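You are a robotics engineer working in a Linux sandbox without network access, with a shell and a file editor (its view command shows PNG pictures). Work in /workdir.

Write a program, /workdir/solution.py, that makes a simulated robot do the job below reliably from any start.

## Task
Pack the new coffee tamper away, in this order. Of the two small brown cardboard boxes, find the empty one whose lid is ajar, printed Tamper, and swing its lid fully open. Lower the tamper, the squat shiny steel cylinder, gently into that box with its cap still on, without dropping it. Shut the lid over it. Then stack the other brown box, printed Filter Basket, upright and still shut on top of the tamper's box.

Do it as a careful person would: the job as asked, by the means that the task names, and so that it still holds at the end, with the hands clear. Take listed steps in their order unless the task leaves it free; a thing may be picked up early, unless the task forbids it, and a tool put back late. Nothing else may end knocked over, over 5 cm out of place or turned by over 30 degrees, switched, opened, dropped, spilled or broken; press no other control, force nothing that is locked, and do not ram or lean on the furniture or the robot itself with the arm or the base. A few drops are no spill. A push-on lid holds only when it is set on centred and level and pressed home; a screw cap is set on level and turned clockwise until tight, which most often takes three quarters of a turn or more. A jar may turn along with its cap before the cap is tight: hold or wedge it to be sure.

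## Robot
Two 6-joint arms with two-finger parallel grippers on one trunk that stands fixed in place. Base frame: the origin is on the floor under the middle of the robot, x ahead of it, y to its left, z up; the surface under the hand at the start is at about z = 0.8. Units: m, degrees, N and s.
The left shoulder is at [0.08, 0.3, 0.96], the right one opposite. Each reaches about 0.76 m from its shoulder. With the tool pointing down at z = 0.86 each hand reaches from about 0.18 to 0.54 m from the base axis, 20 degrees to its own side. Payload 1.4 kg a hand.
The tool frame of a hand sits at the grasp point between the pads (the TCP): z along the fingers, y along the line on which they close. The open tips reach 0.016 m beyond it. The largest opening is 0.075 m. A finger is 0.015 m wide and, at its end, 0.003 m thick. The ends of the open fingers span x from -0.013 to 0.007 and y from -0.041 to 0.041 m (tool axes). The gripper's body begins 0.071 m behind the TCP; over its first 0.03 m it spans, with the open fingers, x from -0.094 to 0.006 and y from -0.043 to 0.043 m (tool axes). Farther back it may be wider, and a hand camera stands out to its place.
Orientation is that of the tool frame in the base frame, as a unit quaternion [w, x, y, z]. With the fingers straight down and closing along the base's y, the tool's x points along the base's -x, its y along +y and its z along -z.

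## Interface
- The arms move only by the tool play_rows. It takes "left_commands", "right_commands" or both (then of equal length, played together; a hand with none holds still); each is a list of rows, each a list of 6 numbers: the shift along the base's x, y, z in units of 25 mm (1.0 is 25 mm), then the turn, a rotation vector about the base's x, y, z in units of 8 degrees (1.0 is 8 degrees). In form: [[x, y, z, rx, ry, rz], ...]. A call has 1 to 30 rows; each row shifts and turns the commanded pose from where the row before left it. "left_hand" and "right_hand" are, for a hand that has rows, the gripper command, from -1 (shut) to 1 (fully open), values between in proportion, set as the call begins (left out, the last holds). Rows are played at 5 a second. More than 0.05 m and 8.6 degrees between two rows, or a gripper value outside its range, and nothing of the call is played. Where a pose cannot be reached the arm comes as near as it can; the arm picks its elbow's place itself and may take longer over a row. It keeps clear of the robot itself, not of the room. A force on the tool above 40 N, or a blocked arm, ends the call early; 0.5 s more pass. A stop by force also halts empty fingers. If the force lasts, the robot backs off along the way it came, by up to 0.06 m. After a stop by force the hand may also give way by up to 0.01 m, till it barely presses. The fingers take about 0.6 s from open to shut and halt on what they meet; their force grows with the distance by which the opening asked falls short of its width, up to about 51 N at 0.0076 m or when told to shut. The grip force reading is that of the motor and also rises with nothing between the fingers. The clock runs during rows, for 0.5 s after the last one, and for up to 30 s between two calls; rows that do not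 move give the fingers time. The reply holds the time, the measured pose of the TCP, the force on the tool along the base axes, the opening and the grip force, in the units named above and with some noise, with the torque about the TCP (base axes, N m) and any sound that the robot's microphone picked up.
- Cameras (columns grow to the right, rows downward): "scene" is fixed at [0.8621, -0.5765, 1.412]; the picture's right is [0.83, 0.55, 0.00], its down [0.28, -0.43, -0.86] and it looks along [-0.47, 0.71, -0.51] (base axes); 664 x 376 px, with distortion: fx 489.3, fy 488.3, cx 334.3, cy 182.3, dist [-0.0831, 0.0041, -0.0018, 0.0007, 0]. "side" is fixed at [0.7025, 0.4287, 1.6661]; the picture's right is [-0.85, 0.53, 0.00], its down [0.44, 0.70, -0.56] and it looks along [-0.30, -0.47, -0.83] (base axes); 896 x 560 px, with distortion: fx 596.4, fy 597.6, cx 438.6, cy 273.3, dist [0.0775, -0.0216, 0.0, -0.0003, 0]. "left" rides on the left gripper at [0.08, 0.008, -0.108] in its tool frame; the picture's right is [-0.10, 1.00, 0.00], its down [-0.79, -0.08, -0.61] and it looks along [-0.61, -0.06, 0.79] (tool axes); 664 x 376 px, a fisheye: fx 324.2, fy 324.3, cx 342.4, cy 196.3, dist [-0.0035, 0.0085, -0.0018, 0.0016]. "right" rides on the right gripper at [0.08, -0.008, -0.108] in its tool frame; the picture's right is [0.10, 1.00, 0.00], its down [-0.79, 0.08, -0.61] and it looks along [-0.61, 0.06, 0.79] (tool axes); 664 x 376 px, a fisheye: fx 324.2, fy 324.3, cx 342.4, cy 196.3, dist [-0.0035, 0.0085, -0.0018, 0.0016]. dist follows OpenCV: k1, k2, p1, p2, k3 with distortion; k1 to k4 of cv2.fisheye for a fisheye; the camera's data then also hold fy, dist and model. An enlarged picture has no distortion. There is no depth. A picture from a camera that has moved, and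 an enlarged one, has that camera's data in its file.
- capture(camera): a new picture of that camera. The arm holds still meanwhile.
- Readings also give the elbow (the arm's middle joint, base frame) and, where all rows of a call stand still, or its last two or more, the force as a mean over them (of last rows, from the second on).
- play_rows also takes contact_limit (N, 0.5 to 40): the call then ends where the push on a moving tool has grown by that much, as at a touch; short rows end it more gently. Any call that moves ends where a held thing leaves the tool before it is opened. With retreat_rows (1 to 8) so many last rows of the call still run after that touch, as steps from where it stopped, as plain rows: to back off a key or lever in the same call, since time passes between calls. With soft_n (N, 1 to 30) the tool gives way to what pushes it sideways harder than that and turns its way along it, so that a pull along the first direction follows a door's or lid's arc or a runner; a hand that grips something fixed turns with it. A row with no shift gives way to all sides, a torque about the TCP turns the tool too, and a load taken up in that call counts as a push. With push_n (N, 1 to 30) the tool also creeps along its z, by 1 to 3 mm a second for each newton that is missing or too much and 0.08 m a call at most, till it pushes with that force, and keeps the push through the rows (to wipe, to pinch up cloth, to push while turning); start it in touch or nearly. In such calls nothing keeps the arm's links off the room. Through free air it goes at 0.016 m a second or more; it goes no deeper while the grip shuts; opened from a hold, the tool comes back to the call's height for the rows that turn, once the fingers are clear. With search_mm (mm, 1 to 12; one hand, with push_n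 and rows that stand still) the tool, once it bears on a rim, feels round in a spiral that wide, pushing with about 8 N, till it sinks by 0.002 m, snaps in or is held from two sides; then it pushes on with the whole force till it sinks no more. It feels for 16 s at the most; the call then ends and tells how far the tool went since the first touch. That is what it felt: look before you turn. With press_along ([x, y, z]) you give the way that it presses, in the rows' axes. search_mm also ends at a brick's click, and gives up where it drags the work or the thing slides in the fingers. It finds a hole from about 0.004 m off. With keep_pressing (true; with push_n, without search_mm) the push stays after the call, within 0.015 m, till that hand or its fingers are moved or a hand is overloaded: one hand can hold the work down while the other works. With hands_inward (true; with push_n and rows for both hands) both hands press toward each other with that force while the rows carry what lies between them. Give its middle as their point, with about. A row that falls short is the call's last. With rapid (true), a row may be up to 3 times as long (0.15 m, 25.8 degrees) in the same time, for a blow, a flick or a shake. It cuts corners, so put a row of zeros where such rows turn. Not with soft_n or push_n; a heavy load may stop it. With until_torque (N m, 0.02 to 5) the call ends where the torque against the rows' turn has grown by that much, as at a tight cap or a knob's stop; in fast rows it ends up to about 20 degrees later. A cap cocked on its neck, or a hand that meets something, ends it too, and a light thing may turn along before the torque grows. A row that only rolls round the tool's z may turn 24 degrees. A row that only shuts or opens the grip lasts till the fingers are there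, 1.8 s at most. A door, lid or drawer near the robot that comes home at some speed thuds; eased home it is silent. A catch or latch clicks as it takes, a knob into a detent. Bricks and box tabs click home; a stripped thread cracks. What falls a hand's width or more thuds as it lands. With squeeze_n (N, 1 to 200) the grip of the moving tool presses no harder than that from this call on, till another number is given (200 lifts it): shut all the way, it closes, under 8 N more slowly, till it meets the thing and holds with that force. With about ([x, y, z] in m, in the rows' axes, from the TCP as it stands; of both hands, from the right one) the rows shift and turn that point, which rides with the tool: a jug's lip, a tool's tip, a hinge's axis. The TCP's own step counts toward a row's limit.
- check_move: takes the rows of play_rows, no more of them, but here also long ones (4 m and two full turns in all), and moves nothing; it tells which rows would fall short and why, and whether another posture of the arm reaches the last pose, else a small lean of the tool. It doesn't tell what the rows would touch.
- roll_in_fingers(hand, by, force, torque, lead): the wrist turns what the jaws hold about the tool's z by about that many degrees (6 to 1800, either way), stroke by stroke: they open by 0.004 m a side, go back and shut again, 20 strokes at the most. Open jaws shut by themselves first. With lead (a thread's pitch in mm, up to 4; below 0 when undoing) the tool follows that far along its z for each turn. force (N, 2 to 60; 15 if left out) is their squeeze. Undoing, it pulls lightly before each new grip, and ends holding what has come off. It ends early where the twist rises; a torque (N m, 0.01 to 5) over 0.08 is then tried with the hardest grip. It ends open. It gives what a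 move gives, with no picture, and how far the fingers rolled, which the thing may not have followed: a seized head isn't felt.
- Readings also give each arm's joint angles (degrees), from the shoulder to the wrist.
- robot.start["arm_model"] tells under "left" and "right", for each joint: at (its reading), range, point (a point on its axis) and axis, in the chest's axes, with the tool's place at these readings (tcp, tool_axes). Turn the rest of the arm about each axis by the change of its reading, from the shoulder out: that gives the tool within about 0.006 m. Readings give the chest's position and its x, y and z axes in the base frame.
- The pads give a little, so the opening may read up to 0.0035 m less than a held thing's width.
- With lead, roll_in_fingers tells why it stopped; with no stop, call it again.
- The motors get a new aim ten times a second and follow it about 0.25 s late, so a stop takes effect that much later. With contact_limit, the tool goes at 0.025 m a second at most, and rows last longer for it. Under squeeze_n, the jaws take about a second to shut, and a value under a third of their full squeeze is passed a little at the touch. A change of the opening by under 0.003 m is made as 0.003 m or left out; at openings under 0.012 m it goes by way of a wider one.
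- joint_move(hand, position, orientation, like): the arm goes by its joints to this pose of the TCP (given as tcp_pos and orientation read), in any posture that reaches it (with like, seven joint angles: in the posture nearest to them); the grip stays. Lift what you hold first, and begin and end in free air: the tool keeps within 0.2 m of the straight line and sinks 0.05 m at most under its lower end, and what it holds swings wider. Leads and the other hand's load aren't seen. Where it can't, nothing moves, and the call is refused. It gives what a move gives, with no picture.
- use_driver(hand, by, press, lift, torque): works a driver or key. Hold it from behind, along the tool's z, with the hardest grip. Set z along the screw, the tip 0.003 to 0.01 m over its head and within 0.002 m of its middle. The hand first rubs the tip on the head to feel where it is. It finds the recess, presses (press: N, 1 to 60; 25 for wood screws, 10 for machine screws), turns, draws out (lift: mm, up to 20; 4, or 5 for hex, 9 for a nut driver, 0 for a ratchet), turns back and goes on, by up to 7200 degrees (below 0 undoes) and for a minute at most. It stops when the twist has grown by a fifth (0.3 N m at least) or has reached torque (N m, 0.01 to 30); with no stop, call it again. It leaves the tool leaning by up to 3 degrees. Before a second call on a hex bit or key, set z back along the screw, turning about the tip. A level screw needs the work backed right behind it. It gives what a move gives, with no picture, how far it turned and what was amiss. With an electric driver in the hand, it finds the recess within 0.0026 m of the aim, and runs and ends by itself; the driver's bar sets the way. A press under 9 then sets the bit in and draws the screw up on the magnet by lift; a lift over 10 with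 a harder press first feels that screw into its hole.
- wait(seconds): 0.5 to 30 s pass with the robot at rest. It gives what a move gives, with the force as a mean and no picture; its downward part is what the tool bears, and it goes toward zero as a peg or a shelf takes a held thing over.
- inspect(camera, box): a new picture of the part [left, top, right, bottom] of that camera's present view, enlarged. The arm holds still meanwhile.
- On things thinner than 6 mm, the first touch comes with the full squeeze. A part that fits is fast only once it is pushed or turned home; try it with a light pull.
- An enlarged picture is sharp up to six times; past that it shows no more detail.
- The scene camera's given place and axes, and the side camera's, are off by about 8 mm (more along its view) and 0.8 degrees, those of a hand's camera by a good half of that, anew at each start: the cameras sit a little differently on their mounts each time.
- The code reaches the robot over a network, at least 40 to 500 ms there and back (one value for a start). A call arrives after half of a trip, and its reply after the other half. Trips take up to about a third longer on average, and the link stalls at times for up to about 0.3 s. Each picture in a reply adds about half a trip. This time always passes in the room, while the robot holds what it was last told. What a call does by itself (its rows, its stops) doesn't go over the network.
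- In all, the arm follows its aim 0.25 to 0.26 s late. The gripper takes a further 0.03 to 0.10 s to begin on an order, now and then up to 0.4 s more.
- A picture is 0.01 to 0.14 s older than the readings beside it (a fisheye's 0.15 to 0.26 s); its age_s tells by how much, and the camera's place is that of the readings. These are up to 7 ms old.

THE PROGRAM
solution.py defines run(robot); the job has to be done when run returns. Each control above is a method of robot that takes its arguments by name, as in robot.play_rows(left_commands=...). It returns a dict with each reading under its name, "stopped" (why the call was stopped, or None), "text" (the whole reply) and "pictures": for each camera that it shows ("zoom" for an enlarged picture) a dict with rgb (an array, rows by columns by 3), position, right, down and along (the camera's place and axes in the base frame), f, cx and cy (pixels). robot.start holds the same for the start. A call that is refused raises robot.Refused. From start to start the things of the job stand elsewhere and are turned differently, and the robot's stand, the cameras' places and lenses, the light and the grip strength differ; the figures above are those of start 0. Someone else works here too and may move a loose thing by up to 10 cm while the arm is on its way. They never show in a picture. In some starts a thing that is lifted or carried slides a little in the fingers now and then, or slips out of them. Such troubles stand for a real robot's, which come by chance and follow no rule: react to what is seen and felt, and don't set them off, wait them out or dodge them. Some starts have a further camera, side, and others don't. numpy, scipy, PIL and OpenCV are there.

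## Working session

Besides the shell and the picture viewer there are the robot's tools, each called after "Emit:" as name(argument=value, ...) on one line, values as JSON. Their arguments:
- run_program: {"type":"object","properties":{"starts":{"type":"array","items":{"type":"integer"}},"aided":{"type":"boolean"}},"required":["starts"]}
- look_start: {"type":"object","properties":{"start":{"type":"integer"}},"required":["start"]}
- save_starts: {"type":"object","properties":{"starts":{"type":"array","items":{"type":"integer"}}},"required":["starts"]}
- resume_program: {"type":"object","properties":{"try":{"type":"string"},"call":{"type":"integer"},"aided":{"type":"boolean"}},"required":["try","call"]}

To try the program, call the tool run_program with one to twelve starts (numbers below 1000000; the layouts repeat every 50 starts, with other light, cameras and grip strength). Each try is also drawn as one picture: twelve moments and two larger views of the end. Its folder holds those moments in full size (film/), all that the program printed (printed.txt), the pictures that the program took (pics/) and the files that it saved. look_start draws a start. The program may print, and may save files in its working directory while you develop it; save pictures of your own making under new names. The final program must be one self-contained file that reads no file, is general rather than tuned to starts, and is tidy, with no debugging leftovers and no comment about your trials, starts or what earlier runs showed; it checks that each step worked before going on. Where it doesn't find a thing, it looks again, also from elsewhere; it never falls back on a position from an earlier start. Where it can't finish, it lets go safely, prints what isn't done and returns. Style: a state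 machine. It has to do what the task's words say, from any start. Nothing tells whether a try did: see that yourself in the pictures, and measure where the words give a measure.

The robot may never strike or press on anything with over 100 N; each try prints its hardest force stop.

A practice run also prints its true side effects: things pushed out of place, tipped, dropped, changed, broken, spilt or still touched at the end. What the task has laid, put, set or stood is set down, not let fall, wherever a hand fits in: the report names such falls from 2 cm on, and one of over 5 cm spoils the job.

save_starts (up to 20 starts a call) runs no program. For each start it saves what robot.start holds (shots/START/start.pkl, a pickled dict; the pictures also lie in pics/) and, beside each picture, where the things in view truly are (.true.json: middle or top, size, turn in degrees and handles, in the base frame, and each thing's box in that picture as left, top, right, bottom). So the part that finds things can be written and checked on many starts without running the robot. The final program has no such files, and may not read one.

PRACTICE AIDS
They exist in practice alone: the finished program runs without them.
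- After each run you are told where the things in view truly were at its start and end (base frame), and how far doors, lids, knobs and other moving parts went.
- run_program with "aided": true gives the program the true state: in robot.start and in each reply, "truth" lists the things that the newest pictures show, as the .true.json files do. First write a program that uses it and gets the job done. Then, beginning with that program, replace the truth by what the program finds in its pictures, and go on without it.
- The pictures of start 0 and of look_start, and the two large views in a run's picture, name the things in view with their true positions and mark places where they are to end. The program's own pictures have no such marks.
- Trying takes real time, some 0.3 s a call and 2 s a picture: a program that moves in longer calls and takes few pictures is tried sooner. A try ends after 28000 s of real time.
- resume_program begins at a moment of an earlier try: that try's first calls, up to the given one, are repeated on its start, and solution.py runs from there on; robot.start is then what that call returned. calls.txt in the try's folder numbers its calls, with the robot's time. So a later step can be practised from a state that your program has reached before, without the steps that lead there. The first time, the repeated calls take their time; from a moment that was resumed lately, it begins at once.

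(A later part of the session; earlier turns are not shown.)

```bash
cd /workdir && cat mk.sh && wc -l src/*.py && cat src/head.py src/vision.py
```

```text
cat src/head.py src/vision.py src/arm.py src/plan.py src/job.py > solution.py
[ "$1" = final ] || cat src/dev.py >> solution.py
python3 -c "import ast;ast.parse(open('solution.py').read())"
  274 src/arm.py
   84 src/dev.py
   47 src/head.py
  460 src/job.py
  276 src/plan.py
  495 src/vision.py
 1636 total
import copy
import itertools
import math
from enum import Enum, auto
from functools import cached_property, lru_cache, partial

import cv2
import numpy as np
from scipy.spatial import ConvexHull
from scipy.spatial.transform import Rotation as Rot

TABLE_Z = 0.80
UP = np.array([0.0, 0.0, 1.0])
CELL = 0.005
GRID = np.stack(np.meshgrid(np.arange(0.15, 0.95, CELL), np.arange(-0.6, 0.6, CELL), TABLE_Z, indexing="ij"), -1)[:, :, 0]
WORK_AREA = (abs(GRID[..., 0] - 0.56) < 0.32) & (abs(GRID[..., 1]) < 0.46)


def unit(v):
    v = np.asarray(v, float)
    return v / np.linalg.norm(v, axis=-1, keepdims=True)


def rotvec(v):
    return cv2.Rodrigues(np.asarray(v, float))[0]


def about_z(angle):
    return rotvec(angle * UP)



def wrap(angle, period=2 * np.pi):
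    return (angle + period / 2) % period - period / 2


def turn_between(R0, R1):
    return Rot.from_matrix(R1 @ R0.T).as_rotvec()


def block_points(low, high, count=3):
    return np.stack(np.meshgrid(*np.linspace(low, high, count).T), -1).reshape(-1, 3)


def disc(radius):
    return cv2.getStructuringElement(cv2.MORPH_ELLIPSE, (2 * radius + 1, 2 * radius + 1))

# ---------------------------------------------------------------- pictures

BINS = 12


class View:
    """A picture with its camera model and a mask of what the robot hides in it."""

    def __init__(self, pic, mount=None):
        self.rgb = pic["rgb"]
        self.h, self.w = self.rgb.shape[:2]
        self.R = Rot.from_matrix(np.array([pic["right"], pic["down"], pic["along"]]).T).as_matrix()
        self.p = np.array(pic["position"], float)
        if mount is not None:
            self.p = self.p + self.R @ mount[:3]
            self.R = self.R @ rotvec(mount[3:])
        self.f = np.array([pic["f"], pic.get("fy", pic["f"])])
        self.c = np.array([pic["cx"], pic["cy"]])
        self.fisheye = pic.get("model") == "fisheye"
        self.k = np.r_[pic.get("dist", []), np.zeros(5)][:5]
        self.blocked = np.zeros((self.h, self.w), np.uint8)

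    def pixels(self, P):
        C = (P - self.p) @ self.R
        k = self.k
        if self.fisheye:
            r = np.hypot(C[..., 0], C[..., 1]) + 1e-12
            t = np.arctan2(r, C[..., 2])
            t2 = t * t
            s = t * (1 + t2 * (k[0] + t2 * (k[1] + t2 * (k[2] + t2 * k[3])))) / r
            xy = C[..., :2] * s[..., None]
        else:
            z = np.maximum(C[..., 2], 1e-3)
            x, y = C[..., 0] / z, C[..., 1] / z
            r2 = np.minimum(x * x + y * y, 1.5)
            s = 1 + r2 * (k[0] + r2 * (k[1] + r2 * k[4]))
            xy = np.stack([x * s + 2 * k[2] * x * y + k[3] * (r2 + 2 * x * x),
                           y * s + k[2] * (r2 + 2 * y * y) + 2 * k[3] * x * y], -1)
        return xy * self.f + self.c

    def scale(self, point):
        """Pixels per metre at this point."""
        d = point - self.p
        return self.f[0] / (np.linalg.norm(d) if self.fisheye else max(d @ self.R[:, 2], 0.02))

    def normals(self, P, T):
        uv = self.pixels(P)
        t = self.pixels(P + 1e-4 * T) - uv
        t /= np.linalg.norm(t, axis=-1, keepdims=True) + 1e-12
        return uv, np.stack([-t[..., 1], t[..., 0]], -1)

    def block(self, points, margin=3):
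        """Marks the hull of these points as hidden."""
        if ((points - self.p) @ self.R[:, 2]).min() > 0.01:
            hull = cv2.convexHull(np.clip(self.pixels(points), -4000, 4000).round().astype(np.int32))
            cv2.fillConvexPoly(self.blocked, hull, 1)
            cv2.polylines(self.blocked, [hull], True, 1, 2 * margin + 1)

    def without(self, screens):
        """A copy in which the hull of each set of points is hidden too."""
        view = copy.copy(self)
        view.blocked = self.blocked.copy()
        for points in screens:
            view.block(points)
        return view

    def shows(self, uv):
        u, v = uv[..., 0], uv[..., 1]
        inside = (u > 3) & (u < self.w - 4) & (v > 3) & (v < self.h - 4)
        free = self.blocked[np.clip(v, 0, self.h - 1).astype(int), np.clip(u, 0, self.w - 1).astype(int)] == 0
        return inside & free

    def sample(self, image, P):
        """The image's values at these points, and which of the points are in sight."""
        uv = self.pixels(P)
        u, v = (np.clip(uv[..., i], 0, size - 1).round().astype(int) for i, size in enumerate((self.w, self.h)))
        return image[v, u], self.shows(uv)

    @cached_property
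    def features(self):
        return features(self.rgb, 0.9)

    @cached_property
    def hues(self):
        """Green and blue against red, measured from the table top's own hue."""
        im = cv2.GaussianBlur(self.rgb.astype(np.float32), (0, 0), 1.3) + 3
        hue = im[..., 1:] / im[..., :1]
        found, shown = self.sample(hue, GRID[WORK_AREA])
        found = found[shown] if shown.sum() > 50 else hue.reshape(-1, 2)
        wood = np.median(found[found[:, 0] <= np.median(found[:, 0])], 0)
        return ((hue / wood - 1) * (0.5, 0.22)).transpose(2, 0, 1)

    @cached_property
    def bare(self):
        green, blue = self.hues
        return (abs(green - 0.43 * blue) < 0.05) & (blue < 0.19)

    @cached_property
    def cardboard(self):
        green, blue = self.hues
        return (green - 0.43 * blue > 0.045) & (green - 0.7 * blue > 0.03) & (blue < 0.38)


def features(rgb, blur):
    """Lightness and two hues, as logarithms so that shade hardly changes their steps."""
    im = cv2.GaussianBlur(rgb.astype(np.float32), (0, 0), blur)
    r, g, b = im[..., 0], im[..., 1], im[..., 2]
    return np.dstack([np.log(0.4 * r + 0.5 * g + 0.1 * b + 14),
                      2.2 * np.log((g + 10) / (r + 18)),
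                      0.8 * np.log((b + 25) / (g + 25))])


def lookup(image, uv):
    uv = uv.astype(np.float32)
    flat = uv.reshape(-1, uv.shape[-2], 2)
    out = cv2.remap(image, flat[..., 0], flat[..., 1], cv2.INTER_LINEAR, borderMode=cv2.BORDER_REPLICATE)
    return out.reshape(uv.shape[:-1] + image.shape[2:])


def find_edges(feat, uv, n, reach, kind):
    """Offset along each normal to the likeliest edge of its kind, and that edge's strength."""
    s = np.arange(-reach - 2.5, reach + 2.51, 0.5)
    t = np.stack([-n[:, 1], n[:, 0]], 1)
    line = uv[:, None] + s[None, :, None] * n[:, None]
    profile = sum(lookup(feat, line + k * t[:, None]) for k in (-3, -1.5, 0, 1.5, 3)) / 5
    step = (profile[:, 6:-2] - profile[:, 2:-6]) / 2
    light = profile[..., 0]
    ridge = np.maximum(light[:, 4:-4] - (light[:, :-8] + light[:, 8:]) / 2, 0) * 0.7
    g = np.linalg.norm(step, axis=2)
    g = np.where((kind == RIDGE)[:, None], ridge, g)
    g = np.where((abs(kind) == 1)[:, None] & (step[..., 0] * kind[:, None] < 0), 0, g)
    s = s[5:-5]
    a, b, c = g[:, :-2], g[:, 1:-1], g[:, 2:]
    merit = np.where((b >= a) & (b > c), np.sqrt(b) * np.exp(-0.7 * (s / reach) ** 2), 0)
    i, j = np.arange(len(uv)), merit.argmax(1)
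    a, b, c, found = a[i, j], b[i, j], c[i, j], merit[i, j] > 0
    offset = s[j] + 0.25 * (a - c) / np.minimum(a - 2 * b + c, -1e-9)
    return np.where(found, offset, 0), np.where(found, b, 0)


class EdgeMaps:
    """How near an edge of each direction is, around a point of a view and at several widths."""

    def __init__(self, view, point, radius, pixel=0.001):
        scale = view.scale(point)
        self.zoom = min(1.0, 1 / (pixel * scale))
        self.per_metre = scale * self.zoom
        centre = view.pixels(point)
        size = np.array([view.w, view.h])
        self.corner = np.clip(centre - radius * scale, 0, size - 16).astype(int)
        end = np.clip(centre + radius * scale, self.corner + 16, size).astype(int)
        crop = np.s_[self.corner[1]:end[1], self.corner[0]:end[0]]
        rgb = cv2.resize(view.rgb[crop], None, fx=self.zoom, fy=self.zoom, interpolation=cv2.INTER_AREA)
        free = cv2.resize(1 - view.blocked[crop], rgb.shape[1::-1], interpolation=cv2.INTER_NEAREST)
        feat = features(rgb, 0.7)
        gx, gy = cv2.Sobel(feat, -1, 1, 0) / 8, cv2.Sobel(feat, -1, 0, 1) / 8
        x, y = np.meshgrid(np.arange(-5, 6), np.arange(-5, 6))
        self.sharp = []
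        for angle in np.arange(BINS) * np.pi / BINS:
            c, s = np.cos(angle), np.sin(angle)
            along = np.exp(-(x * c + y * s) ** 2 / 0.7 - (y * c - x * s) ** 2 / 14).astype(np.float32)
            across = np.linalg.norm(cv2.filter2D(gx * np.float32(c) + gy * np.float32(s), -1, along / along.sum()), axis=2)
            other = np.linalg.norm(gy * np.float32(c) - gx * np.float32(s), axis=2)
            e = np.maximum(across - 0.6 * cv2.GaussianBlur(other, (0, 0), 1.5) - 0.004, 0)
            self.sharp.append(e / (e + 0.03) * free)
        self.free, self.levels = free, {}

    def level(self, width):
        if width not in self.levels:
            maps = [cv2.GaussianBlur(cv2.dilate(m, disc(width)), (0, 0), 0.5 + 0.6 * width) for m in self.sharp]
            maps = [m - 0.6 * cv2.blur(m, (8 * width + 13,) * 2) for m in maps]
            neutral = 0.12
            self.levels[width] = np.pad(np.where(self.free > 0, maps, neutral), ((0, 0), (1, 1), (1, 1)),
                                        constant_values=neutral).astype(np.float32)
        return self.levels[width]

    def score(self, uv, n, width):
        maps = self.level(width)
        bins = np.round(np.arctan2(n[..., 1], n[..., 0]) / np.pi * BINS).astype(int) % BINS
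        at = (uv - self.corner + 0.5) * self.zoom + 1
        u = np.clip(at[..., 0], 0, maps.shape[2] - 1).astype(int)
        v = np.clip(at[..., 1], 0, maps.shape[1] - 1).astype(int)
        return maps[bins, v, u].mean(-1)


# ---------------------------------------------------------------- models of the things

STEP, RIDGE = 0, 2      # kinds of edge; +1 and -1 are steps that grow lighter or darker along the normal


def segment(a, b, step=0.004, trim=0.003):
    length = np.linalg.norm(b - a)
    trim = min(trim, length / 4)
    s = np.linspace(trim, length - trim, max(2, round(length / step)))
    return a + s[:, None] * (b - a) / length, np.tile((b - a) / length, (len(s), 1))


def behind_panels(P, eye, panels):
    """Which of the points a rectangle (corner, side, side) hides from the eye."""
    hidden = np.zeros(len(P), bool)
    ray = unit(eye - P)
    for o, u, v, n in panels:
        gap, slope = (o - P) @ n, ray @ n
        along = gap / np.where(abs(slope) < 1e-6, 1e-6, slope)
        Q = P + along[:, None] * ray - o
        a, b = Q @ u / (u @ u), Q @ v / (v @ v)
        hidden |= (along > 0) & (abs(gap) > 0.0016) & (abs(a - 0.5) < 0.51) & (abs(b - 0.5) < 0.51)
    return hidden


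def from_block(*beyond):
    """Signed distance from a block, given how far the points lie beyond its faces along each axis."""
    beyond = np.array(beyond)
    return np.linalg.norm(np.maximum(beyond, 0), axis=0) + np.minimum(beyond.max(0), 0)


def peaks(score, least, count):
    """Places on the table where a score over GRID is highest, best first."""
    score = np.where(WORK_AREA, score, -1).astype(np.float32)
    top = (score >= cv2.dilate(score, disc(9))) & (score > least)
    places = []
    for place in GRID[top][np.argsort(-score[top])]:
        if all(np.linalg.norm(place - other) > 0.045 for other in places):
            places.append(place)
    return places[:count]


class Box:
    """A carton with a hinged lid. Origin under its middle; x away from the hinge, y along it."""

    WALL, FLAP = 0.001, 0.014

    def __init__(self, depth, width, height, shut=False):
        self.a, self.b, self.height, self.shut = depth / 2, width / 2, height, shut
        self.hinge = np.array([-self.a + 0.0005, 0, height + 0.001])
        self.lid_length = depth - 0.002
        self.yaws = np.radians(np.arange(0, 90 if shut else 360, 22.5))

    def lid_edges(self, lid):
        """The middles of the lid's fold and of its flap's free edge."""
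        fold = self.hinge + self.lid_length * np.array([np.cos(lid), 0, np.sin(lid)])
        return fold, fold + self.FLAP * np.array([np.sin(lid), 0, -np.cos(lid)])

    def panels(self, lid):
        """The four walls, the lid and its flap, each as corner, side, side and outward normal."""
        a, b = self.a, self.b
        foot = np.array([[a, -b, 0], [a, b, 0], [-a, b, 0], [-a, -b, 0]])
        normals = np.array([[1.0, 0, 0], [0, 1, 0], [-1, 0, 0], [0, -1, 0]])
        top = (self.height + self.WALL * self.shut) * UP
        fold, edge = self.lid_edges(lid)
        side, slim = np.array([0, b, 0]), np.array([0, b - 0.002, 0])
        return [(foot[i], foot[(i + 1) % 4] - foot[i], top, normals[i]) for i in range(4)] + [
            (self.hinge - side, 2 * side, fold - self.hinge, unit(fold - edge)),
            (fold - slim, 2 * slim, edge - fold, unit(fold - self.hinge))]

    def outline(self, eye, lid):
        """Points on the edges, their directions and kinds, and which of them the eye sees."""
        panels, lines = self.panels(lid), []
        facing = [unit(eye - corner) @ normal > 0.03 for corner, _, _, normal in panels[:4]]
        for i, (p, along, top, normal) in enumerate(panels[:4]):
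            inset = -self.WALL * normal * (facing[i] and not self.shut and i != 2)
            lines.append((p + top + inset, p + along + top + inset))
            if facing[i]:
                lines.append((p, p + along))
            if facing[i] or facing[i - 1]:
                lines.append((p, p + top))
        if not self.shut:
            (p, across, out, _), (q, slim, flap, _) = panels[4:]
            lines += [(p, p + out), (p + across, p + across + out), (p + out, p + across + out),
                      (q + flap + 0.05 * slim, q + flap + 0.95 * slim),
                      (q, q + 0.8 * flap), (q + slim, q + slim + 0.8 * flap)]
        P, T = map(np.vstack, zip(*[segment(p, q) for p, q in lines]))
        return P, T, np.full(len(P), STEP), ~behind_panels(P, eye, panels[:4] if self.shut else panels)

    def likeness(self, view, pose):
        """The share of its outside that has the colour of cardboard, less that of its surroundings."""
        eye, panels = pose.local(view.p), self.panels(pose.lid)
        steps = block_points([0.1, 0.1, 0], [0.9, 0.9, 0], 5)[::5]
        P = np.vstack([corner + steps @ np.array([u, v, normal]) for i, (corner, u, v, normal) in enumerate(panels[:5])
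                       if unit(eye - corner) @ normal > 0.1 or i == 4])
        inside, shown = view.sample(view.cardboard, pose.at(P[~behind_panels(P, eye, panels)]))
        angles = np.linspace(0, 2 * np.pi, 32, endpoint=False)
        ring = np.stack([np.cos(angles), np.sin(angles), 0 * angles], 1) * 0.06 + 0.035 * UP
        around, free = view.sample(view.cardboard, pose.at(ring[~behind_panels(ring, eye, panels)]))
        return inside[shown].sum() / max(shown.sum(), 8) - 0.3 * around[free].sum() / max(free.sum(), 4)

    def distance(self, P, lid):
        x, y, z = P.T
        body = from_block(abs(x) - self.a, abs(y) - self.b, z - self.height - self.WALL)
        if self.shut:
            return body
        walls = np.maximum(body, -from_block(abs(x) - self.a + self.WALL, abs(y) - self.b + self.WALL, self.WALL - z))
        out = (P - self.hinge) @ [np.cos(lid), 0, np.sin(lid)]
        under = (P - self.hinge) @ [np.sin(lid), 0, -np.cos(lid)]
        return np.minimum.reduce([
            walls, from_block(abs(out - self.lid_length / 2) - self.lid_length / 2, abs(y) - self.b, abs(under)),
            from_block(abs(out - self.lid_length), abs(y) - self.b, abs(under - self.FLAP / 2) - self.FLAP / 2)])

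    def hull(self, lid=0.0):
        edges = [edge + [0, y, 0] for edge in self.lid_edges(lid) for y in (-self.b, self.b)]
        return np.vstack([block_points([-self.a, -self.b, 0], [self.a, self.b, self.height])] + edges)

    def screens(self, lid):
        """Convex parts that hide what lies behind them."""
        if self.shut:
            return [self.hull()]
        return [np.array([corner, corner + u, corner + u + v, corner + v]) for corner, u, v, _ in self.panels(lid)]

    @staticmethod
    def candidates(view):
        """Places where a box-sized patch of cardboard shows."""
        card, shown = (m.astype(np.float32) for m in view.sample(view.cardboard, GRID + 0.05 * UP))
        inner = disc(6).astype(np.float32)
        ring = (disc(17) - np.pad(disc(13), 4)).astype(np.float32)
        share = [cv2.filter2D(card * shown, -1, k) / np.maximum(cv2.filter2D(shown, -1, k), 0.6 * k.sum())
                 for k in (inner, ring)]
        return peaks(cv2.GaussianBlur(share[0] - share[1], (0, 0), 2), 0.3, 5)


class Tamper:
    """The tamper standing on its cap, narrow end up. Origin under its middle."""

    height, radius, neck, shoulder = 0.065, 0.029, 0.0245, 0.050
    yaws = [0.0]
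    RINGS = ((0.0245, 0.065, STEP), (0.0248, 0.051, -1), (0.0288, 0.024, RIDGE), (0.0288, 0.0427, RIDGE),
             (0.0283, 0.0005, STEP))

    def outline(self, eye, lid):
        heading, distance = np.arctan2(eye[1], eye[0]), max(np.hypot(eye[0], eye[1]), 0.03)
        parts = []
        for radius, z, kind in self.RINGS:
            whole = z == self.height
            span = np.pi * 47 / 48 if whole else 0.92 * np.arccos(radius / distance)
            t = heading + np.linspace(-span, span, 48 if whole else 20)
            P = np.stack([radius * np.cos(t), radius * np.sin(t), np.full(len(t), z)], 1)
            parts.append((P, np.stack([np.sin(t), -np.cos(t), 0 * t], 1), np.full(len(t), kind)))
        for radius, low, high in ((self.radius, 0.002, 0.045), (self.neck, 0.054, self.height)):
            for side in (-1, 1):
                t = heading + side * np.arccos(radius / distance)
                at = radius * np.array([np.cos(t), np.sin(t), 0])
                P, T = segment(at + low * UP, at + high * UP, trim=0.001)
                parts.append((P, T, np.full(len(P), STEP)))
        P, T, kind = (np.concatenate(x) for x in zip(*parts))
        return P, T, kind, np.ones(len(P), bool)

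    def likeness(self, view, pose):
        """Its sides mirror the table; its top and shoulder do not."""
        eye = pose.local(view.p)
        t = np.arctan2(eye[1], eye[0]) + np.linspace(-0.9, 0.9, 25)
        P = np.stack([0.0268 * np.cos(t), 0.0268 * np.sin(t), np.full(len(t), 0.0485)], 1)
        if unit(eye - self.height * UP)[2] > 0.25:
            P = np.vstack([P, block_points([-0.014, -0.014, self.height], [0.014, 0.014, self.height], 5)[::5]])
        bare, shown = view.sample(view.bare, pose.at(P))
        return (shown & ~bare).sum() / max(shown.sum(), 8)

    def distance(self, P, lid):
        r, z = np.hypot(P[:, 0], P[:, 1]), P[:, 2]
        return np.minimum(from_block(r - self.radius, z - self.shoulder), from_block(r - self.neck, z - self.height))

    def hull(self, lid=0.0):
        t = np.linspace(0, 2 * np.pi, 16, endpoint=False)
        rings = ((self.radius, 0), (self.radius, self.shoulder), (self.neck, self.height))
        return np.vstack([np.stack([r * np.cos(t), r * np.sin(t), np.full(16, z)], 1) for r, z in rings])

    def screens(self, lid):
        return [self.hull()]

    def candidates(self, view):
        """Places where its outline lies on edges and its top differs from the table."""
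        maps = EdgeMaps(view, GRID[80, 120], 2.0, 0.0015)
        bare, shown = view.sample(view.bare, GRID + self.height * UP)
        top = cv2.filter2D((shown & ~bare).astype(np.float32), -1, disc(4) / disc(4).sum())
        likely, score = (top > 0.6) & WORK_AREA, np.zeros(top.shape)
        for i in range(0, len(GRID), 10):
            for j in range(0, GRID.shape[1], 10):
                tile = np.s_[i:i + 10, j:j + 10]
                if likely[tile].any():
                    places = GRID[tile][likely[tile]]
                    uv, n, _, J = linearise(view, self, Pose(places.mean(0)))
                    moved = uv + np.tensordot(places - places.mean(0), J[:3], 1)
                    score[tile][likely[tile]] = maps.score(moved, n, 1)
        return peaks(score, 0.1, 6)


# ---------------------------------------------------------------- fitting models to pictures

class Pose:
    """Where a thing stands, how far its lid is open, and how well a picture bears that out."""

    def __init__(self, p, R=np.eye(3), lid=0.0):
        self.p, self.R, self.lid = np.array(p, float), R, lid
        self.support, self.seen, self.merit, self.spread = 0.0, 0.0, 0.0, np.full(7, np.inf)

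    @property
    def yaw(self):
        return np.arctan2(self.R[1, 0], self.R[0, 0])

    def at(self, local):
        return self.p + np.asarray(local) @ self.R.T

    def local(self, point):
        return (point - self.p) @ self.R

    def tool(self, local):
        """A tool pose given in this thing's frame, in the base frame."""
        return self.at(local[0]), self.R @ local[1]

    @property
    def tilt(self):
        return math.acos(min(self.R[2, 2], 1.0))

    def upright(self):
        """Without the lean that an error in the camera's direction lends it."""
        return self.moved(np.r_[0, 0, 0, np.cross(self.R[:, 2], UP) / np.sinc(self.tilt / np.pi), 0])

    def moved(self, x):
        """Shifted by x[:3], turned about its top by x[3:6], the lid by x[6]."""
        pivot, turn = self.at([0, 0, 0.06]), rotvec(x[3:6])
        return Pose(pivot + turn @ (self.p - pivot) + x[:3], turn @ self.R, self.lid + x[6])


def linearise(view, model, pose):
    """The model's visible edge points in the picture, and how they move with the pose."""
    eye = pose.local(view.p)
    P, T, kind, visible = model.outline(eye, pose.lid)
    swung = model.outline(eye, pose.lid + 1e-4)[0]
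    P, T, kind, swung = P[visible], T[visible], kind[visible], swung[visible]
    world = pose.at(P)
    uv, n = view.normals(world, T @ pose.R.T)
    arm = world - pose.at([0, 0, 0.06])
    shifted = [world + 1e-4 * e for e in np.eye(3)] + [world + 1e-4 * np.cross(e, arm) for e in np.eye(3)]
    J = (view.pixels(np.array(shifted + [pose.at(swung)])) - uv) / 1e-4
    return uv, n, kind, J


def search(view, model, prior, sigma, maps=None):
    """The pose near the prior whose outline lies best on the picture's edges, by narrowing samples."""
    rng = np.random.default_rng(0)
    maps = maps or EdgeMaps(view, prior.at([0, 0, 0.05]), 0.1 + 3 * sigma[:3].max())
    mean, cov = np.zeros(7), np.diag(sigma ** 2)
    first = int(np.clip(0.35 * sigma[:3].max() * maps.per_metre, 1, 5))
    for width in np.linspace(first, 0.6, 8).round().astype(int):
        uv, n, _, J = linearise(view, model, prior.moved(mean))
        x = rng.multivariate_normal(mean, cov, 2500 if width == first else 900)
        moved = uv + ((x - mean) @ J.reshape(7, -1)).reshape(len(x), -1, 2)
        merit = maps.score(moved, n, width) - 0.003 * ((x / sigma) ** 2).sum(1)
        best = x[np.argsort(-merit)[:25]]
        mean = best[:8].mean(0)
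        cov = 0.7 * (best - mean).T @ (best - mean) / len(best) + 0.15 * cov + np.diag((0.03 * sigma) ** 2)
    return mean


def refine(view, model, prior, sigma, x):
    """Least squares on the nearest edges, beginning at the prior moved by x."""
    per_mm = view.scale(prior.at([0, 0, 0.05])) / 1000
    for reach_mm in (2.5, 1.8, 1.2, 1.2):
        reach = max(reach_mm * per_mm, 1.0 + reach_mm / 2)
        uv, n, kind, J = linearise(view, model, prior.moved(x))
        shown = view.shows(uv)
        if shown.sum() < 12:
            return prior.moved(x)
        offset, strength = find_edges(view.features, uv[shown], n[shown], reach, kind[shown])
        A = (J[:, shown] * n[shown]).sum(2).T
        noise = max(0.5 * per_mm, 0.8)
        trust = strength ** 2 / (strength ** 2 + 0.03 ** 2) / noise ** 2
        dx = np.zeros(7)
        for _ in range(5):
            w = trust / (1 + ((offset - A @ dx) / (0.35 * reach)) ** 2)
            H = A.T @ (w[:, None] * A) + np.diag(sigma ** -2.0)
            dx = np.linalg.solve(H, A.T @ (w * offset) - x / sigma ** 2)
        x = x + dx
    pose = prior.moved(x)
    close = np.exp(-0.5 * ((offset - A @ dx) / (1.1 * noise)) ** 2)
    pose.support = float(np.mean(close * trust * noise ** 2))
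    pose.seen = float(shown.mean())
    pose.merit = pose.support * model.likeness(view, pose) * min(1.0, pose.seen / 0.3)
    pose.spread = np.sqrt(np.diag(np.linalg.inv(H)))
    return pose


def fit(view, model, prior, sigma, maps=None):
    return refine(view, model, prior, sigma, search(view, model, prior, sigma, maps))


def recognise(view, model, place, lids):
    """The best fit near a place, however the thing is turned."""
    sigma = slack(0.012, 0.008, 3 if view.fisheye else 1, 8, 6)
    maps = EdgeMaps(view, place + 0.05 * UP, 0.14)
    fits = [fit(view, model, Pose(place, about_z(yaw), lid), sigma, maps) for yaw in model.yaws for lid in lids]
    return max(fits, key=lambda pose: pose.merit)


def slack(shift, height, tilt, yaw, lid):
    """How far a pose may be off: metres, metres, degrees, degrees, degrees."""
    return np.r_[shift, shift, height, np.radians([tilt, tilt, yaw, lid])] + 1e-5
```

```bash
cd /workdir && cat src/arm.py
```

```text
# ---------------------------------------------------------------- the hand's shape (tool axes, metres)

MAX_OPENING = 0.075
TIP = np.array([-0.001, 0.0, 0.016])
FINGER_OUTLINE = np.array([[-43.4, 1.9, -27.0], [-7.8, 0.4, 15.7], [5.5, 0.2, 16.0], [5.5, 3.0, 16.1],
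                           [6.2, 7.4, -11.6], [7.0, 23.7, -52.9]]) / 1000
FINGER_SECTIONS = np.array([[16, -7.8, 5.5, 3.0], [-11.6, -31, 6.2, 7.4], [-27, -44, 6.5, 13.5],
                            [-53, -85, 7, 24], [-68, -94, 7, 25]]) / 1000     # z, least x, most x, thickness
HAND_BLOCKS = [block_points([-0.094, -0.045, -0.092], [0.006, 0.045, -0.068], 4),
               block_points([-0.072, -0.028, -0.19], [-0.016, 0.028, -0.092]),
               np.linspace([-0.015, 0, -0.12], [0.07, 0, -0.12], 6),
               block_points([0.068, -0.018, -0.132], [0.095, 0.018, -0.104])]    # body, wrist, stalk, camera
LINK_RADIUS = 0.045


def finger_points(opening, side, heights):
    """Points round one finger at the given tool z."""
    low, high, thick = (np.interp(-heights, -FINGER_SECTIONS[:, 0], FINGER_SECTIONS[:, i]) for i in (1, 2, 3))
    return np.array([[x, side * (opening / 2 + y), z] for z, a, b, t in zip(heights, low, high, thick)
                     for x in np.linspace(a, b, 2 + int((b - a) / 0.015)) for y in (0, t)])


@lru_cache(64)
def hand_shape(opening):
    """Points on the hand, and the room that each needs."""
    heights = np.r_[0.016:-0.03:-0.007, -0.04:-0.07:-0.014]
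    fingers = np.vstack([finger_points(opening, side, heights) for side in (1, -1)])
    rest = np.vstack(HAND_BLOCKS)
    return np.vstack([fingers, rest]), np.r_[np.where(fingers[:, 2] > -0.03, -0.002, 0.002), np.full(len(rest), 0.008)]


def pointing(heading, tilt):
    """Tool orientation leaning from straight down toward a heading, the fingers closing across it."""
    return about_z(heading) @ rotvec([0, -tilt, 0]) @ np.diag([-1.0, 1, -1])


def drawn_back(pose, by):
    """The tool pose drawn back along the fingers and a little upward."""
    p, R = pose
    return p + by * (0.3 * UP - R[:, 2]), R


def raised(pose, by):
    return pose[0] + by * UP, pose[1]


def eased(rows):
    """Fractions of a way, in steps that grow and shrink gently."""
    steps = np.r_[0.3, 0.7, np.ones(rows - 2), 0.7, 0.3] if rows > 2 else np.ones(rows)
    return np.cumsum(steps) / steps.sum()


def straight(start, end, speed):
    """One pose a row along the line between two poses; speed in metres a second."""
    shift, turn = end[0] - start[0], turn_between(start[1], end[1])
    rows = math.ceil(max(np.linalg.norm(shift) / (0.2 * speed), np.linalg.norm(turn) / 0.09, 0.5))
    return [(start[0] + s * shift, rotvec(s * turn) @ start[1]) for s in eased(rows)]


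# ---------------------------------------------------------------- arms

class Setback(Exception):
    """A step did not go as it should."""


class Kinematics:
    """Forward and inverse kinematics from the robot's own arm model."""

    def __init__(self, model, chest):
        used = [i for i, axis in enumerate(model["axis"]) if np.linalg.norm(axis) > 0.5]
        self.rest = np.radians(model["at"])[used]
        self.limits = np.radians(model["range"])[used].T
        self.points = np.array(model["point"])[used] + chest
        self.axes = unit(np.array(model["axis"])[used])
        self.tcp = np.array(model["tcp"]) + chest
        self.tool = Rot.from_matrix(np.array(model["tool_axes"]).T).as_matrix()
        P, A = self.points, self.axes
        wrist = P[5] + A[5] * ((P[4] - P[5]) @ A[5])
        self.base = P[0]
        self.wrist = (wrist - self.tcp) @ self.tool
        self.shoulder = np.hypot(*(P[1] - P[0])[:2]), P[1, 2]
        self.links = [np.linalg.norm(d) for d in (P[2] - P[1], P[3] - P[2], wrist - P[3])]
        self.zero = self._angles(self.tcp, self.tool)[0]
        self.signs = np.array([np.sign((self._angles(*self.forward(self.rest + 0.05 * e)[:2])[0] - self.zero) @ e)
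                               for e in np.eye(6)])

    def forward(self, q):
        """Tool position and orientation, and a point on each joint's axis with its direction."""
        R, t, points, axes = np.eye(3), np.zeros(3), [], []
        for axis, point, angle in zip(self.axes, self.points, q - self.rest):
            points.append(R @ point + t)
            axes.append(R @ axis)
            turn = rotvec(axis * angle)
            t, R = t + R @ (point - turn @ point), R @ turn
        return R @ self.tcp + t, R @ self.tool, np.array(points), np.array(axes)

    def _angles(self, p, R):
        upper, fore, drop = self.links
        x, y, z = p + R @ self.wrist - [self.base[0], self.base[1], self.shoulder[1]]
        heading = math.atan2(y, x)
        out = np.array([math.cos(heading), math.sin(heading), 0])
        across = np.array([-out[1], out[0], 0])
        pitch = math.atan2(R[2, 2], R[:, 2] @ out)
        r, z = math.hypot(x, y) - self.shoulder[0] - drop * math.cos(pitch), z - drop * math.sin(pitch)
        spare = upper + fore - math.hypot(r, z)
        span = upper + fore - max(spare, 0.003)
        bend = math.acos(max((span ** 2 - upper ** 2 - fore ** 2) / (2 * upper * fore), -1))
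        lift = math.atan2(z, r) + math.atan2(fore * math.sin(bend), upper + fore * math.cos(bend))
        swing = math.asin(min(max(R[:, 2] @ across, -1), 1))
        roll = math.atan2(R[:, 0] @ across, R[:, 1] @ across)
        return np.array([heading, lift, bend, wrap(pitch - lift + bend), swing, roll]), spare

    def inverse(self, p, R):
        """The nearest joint angles, and the room left to the limits (radians; below 0 is out of reach)."""
        angles, spare = self._angles(p, R)
        q = self.rest + self.signs * wrap(angles - self.zero)
        room = min((q - self.limits[0]).min(), (self.limits[1] - q).min(), (spare - 0.003) * 10)
        return np.clip(q, self.limits[0] + 0.02, self.limits[1] - 0.02), room


class Arm:
    """One arm with its hand and camera. Its commands make up for the joints' give and friction."""

    STIFFNESS = np.array([80.0, 80, 80, 10, 10, 10])
    FRICTION = np.radians([0.18, 0.62, 0.38, 0.25, 0.2, 0.18])

    def __init__(self, robot, side, readings):
        self.robot, self.side, self.readings = robot, side, readings
        self.kin = Kinematics(readings["arm_model"][side], np.array(readings["chest position"]))
        self.mount = np.zeros(6)
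        self.load, self.drag, self.target = 0.0, np.zeros(6), self.pose
        self.outward = np.sign(self.kin.base[1])
        self.rest = self.lookout(0.1, 0.21, 0.99, 25)

    def lookout(self, heading, distance, z, tilt):
        """A tool pose high over the table; the heading counts away from the other arm, the tilt is in degrees."""
        R = about_z(heading * self.outward)
        return np.r_[(self.kin.base + distance * R[:, 0])[:2], z], R @ pointing(0, np.radians(tilt))

    @property
    def resting(self):
        return np.linalg.norm(self.pose[0] - self.rest[0]) < 0.03

    @property
    def pose(self):
        orientation = np.roll(self.readings[f"{self.side}_orientation"], -1)
        return np.array(self.readings[f"{self.side}_tcp_pos"]), Rot.from_quat(orientation).as_matrix()

    @property
    def opening(self):
        return self.readings[f"{self.side}_opening"]

    @property
    def lag(self):
        """From where the tool is to where it was sent."""
        return self.target[0] - self.pose[0]

    def heading_to(self, point):
        return math.atan2(point[1] - self.kin.base[1], point[0] - self.kin.base[0])

    def joints(self, pose):
        return self.kin.forward(self.kin.inverse(*pose)[0])[2]

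    def shape(self, pose, opening):
        """Points on the hand and along the forearm at this pose, and the room that each needs."""
        points, room = hand_shape(round(opening, 3))
        joints = self.joints(pose)
        links = np.vstack([np.linspace(joints[2], joints[3], 6), joints[4]])
        return np.vstack([pose[0] + points @ pose[1].T, links]), np.r_[room, np.full(len(links), LINK_RADIUS)]

    # ---- moving

    def _command(self, q):
        """The pose to command so that the joints come to rest at q."""
        p, _, points, axes = self.kin.forward(q)
        torque = (axes * np.cross(p - points, self.load * UP)).sum(1)
        q = np.clip(q + torque / self.STIFFNESS + self.drag * self.FRICTION, *self.kin.limits)
        return self.kin.forward(q)[:2]

    def play(self, poses, start=None, load=None, opening=None, hold=1, **options):
        """Goes through the poses, one a row, taking up or giving off a load (N) on the way."""
        q = self.kin.inverse(*(start or self.pose))[0]
        p0, R0 = self._command(q)
        rows = []
        for pose, self.load in zip(poses, np.linspace(self.load, self.load if load is None else load, len(poses) + 1)[1:]):
            q, before = self.kin.inverse(*pose)[0], q
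            self.drag = np.clip(self.drag + (q - before) / 0.0015, -1, 1)
            p, R = self._command(q)
            row = np.r_[(p - p0) / 0.025, np.degrees(turn_between(R0, R)) / 8]
            parts = 1 + int(max(np.linalg.norm(row[:3]) / 1.9, np.linalg.norm(row[3:]) / 1.05))
            rows += [(row / parts).tolist()] * parts
            p0, R0, self.target = p, R, pose
        rows += [[0.0] * 6] * hold
        if opening is not None:
            options[f"{self.side}_hand"] = float(np.clip(2 * opening / MAX_OPENING - 1, -1, 1))
        for first in range(0, len(rows), 30):
            reply = self.robot.play_rows(**{f"{self.side}_commands": rows[first:first + 30]}, **options)
            self.readings.update(reply)
            if reply["stopped"]:
                self.target = self.pose
                raise Setback(f"the {self.side} arm {reply['stopped']}")

    def line(self, pose, speed=0.08, **options):
        self.play(straight(self.pose, pose, speed), **options)

    def reach(self, pose, speed=0.05, within=0.0012):
        """Goes to the pose and takes up what the joints leave of the way."""
        self.line(pose, speed)
        for _ in range(3):
            if np.linalg.norm(self.lag) < within:
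                break
            self.line(pose, 0.02)

    def relax(self, load=None):
        """Stops pressing on whatever keeps the tool from its target."""
        self.play([(self.target[0] - s * self.lag, self.target[1]) for s in eased(4)], start=self.target, load=load)

    def swing(self, pose, speed):
        """Poses from here to a pose along which every joint turns evenly, so all are within reach."""
        q0, q1 = self.kin.inverse(*self.pose)[0], self.kin.inverse(*pose)[0]
        rows = max(np.linalg.norm(pose[0] - self.pose[0]) / (0.2 * speed), abs(q1 - q0).max() / (0.7 * speed), 1)
        return [self.kin.forward(q0 + s * (q1 - q0))[:2] for s in np.r_[0, eased(math.ceil(rows))]]

    def set_fingers(self, opening, force=200):
        self.play([], opening=opening, hold=7 if opening == 0 else 4, squeeze_n=force)

    # ---- seeing

    def picture(self):
        return self.robot.capture(camera=self.side)["pictures"][self.side]

    def look(self):
        view, (p, R) = View(self.picture(), self.mount), self.pose
        for side in (1, -1):
            for top, bottom in zip(FINGER_SECTIONS[:, 0], FINGER_SECTIONS[1:, 0]):
                view.block(p + finger_points(self.opening, side, np.linspace(top, bottom, 3)) @ R.T)
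        view.block(p + block_points([-0.094, -0.07, -0.075], [0.007, 0.07, -0.064], 6) @ R.T)
        return view

    def mask(self, view):
        """Marks what this arm hides in another camera's view."""
        (p, R), joints = self.pose, self.joints(self.pose)
        ball = 0.05 * unit(block_points([-1] * 3, [1] * 3, 4))
        for a, b in zip(joints, joints[1:]):
            view.block(np.vstack([a + ball, b + ball]))
        fingers = [finger_points(self.opening, side, FINGER_SECTIONS[:, 0]) for side in (1, -1)]
        for part in HAND_BLOCKS + fingers:
            view.block(p + part @ R.T, round(0.015 * view.scale(p)))

    def calibrate(self):
        """Finds how the camera really sits on the hand from the open fingers' outline."""
        parts = [segment(*(FINGER_OUTLINE[i:i + 2] + [0, self.opening / 2, 0]) * [1, side, 1], 0.003, 0.001)
                 for side in (1, -1) for i in range(len(FINGER_OUTLINE) - 1)]
        pic, (p, R) = self.picture(), self.pose
        P, T = (np.vstack(x) @ R.T for x in zip(*parts))
        P, feat = P + p, features(pic["rgb"], 0.8)
        sigma = np.array([0.0027, 0.0027, 0.005, 0.004, 0.004, 0.005])
        results = []
        for shift in block_points([-0.004, -0.004, -0.007], [0.004, 0.004, 0.007]):
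            x = np.r_[shift, 0, 0, 0]
            for reach in (8, 5, 3, 2):
                uv, n = View(pic, x).normals(P, T)
                offset, strength = find_edges(feat, uv, n, reach, np.full(len(P), STEP))
                A = np.array([((View(pic, x + 1e-5 * e).pixels(P) - uv) * n).sum(1) / 1e-5 for e in np.eye(6)]).T
                trust, dx = strength / (strength + 0.05), np.zeros(6)
                for _ in range(5):
                    w = 2 * trust / (1 + ((offset - A @ dx) / (0.25 * reach)) ** 2)
                    dx = np.linalg.solve(A.T @ (w[:, None] * A) + np.diag(sigma ** -2), A.T @ (w * offset) - x / sigma ** 2)
                x = x + dx
            results.append((w.mean() / 2, x))
        support, self.mount = max(results, key=lambda r: r[0])
        return support
```

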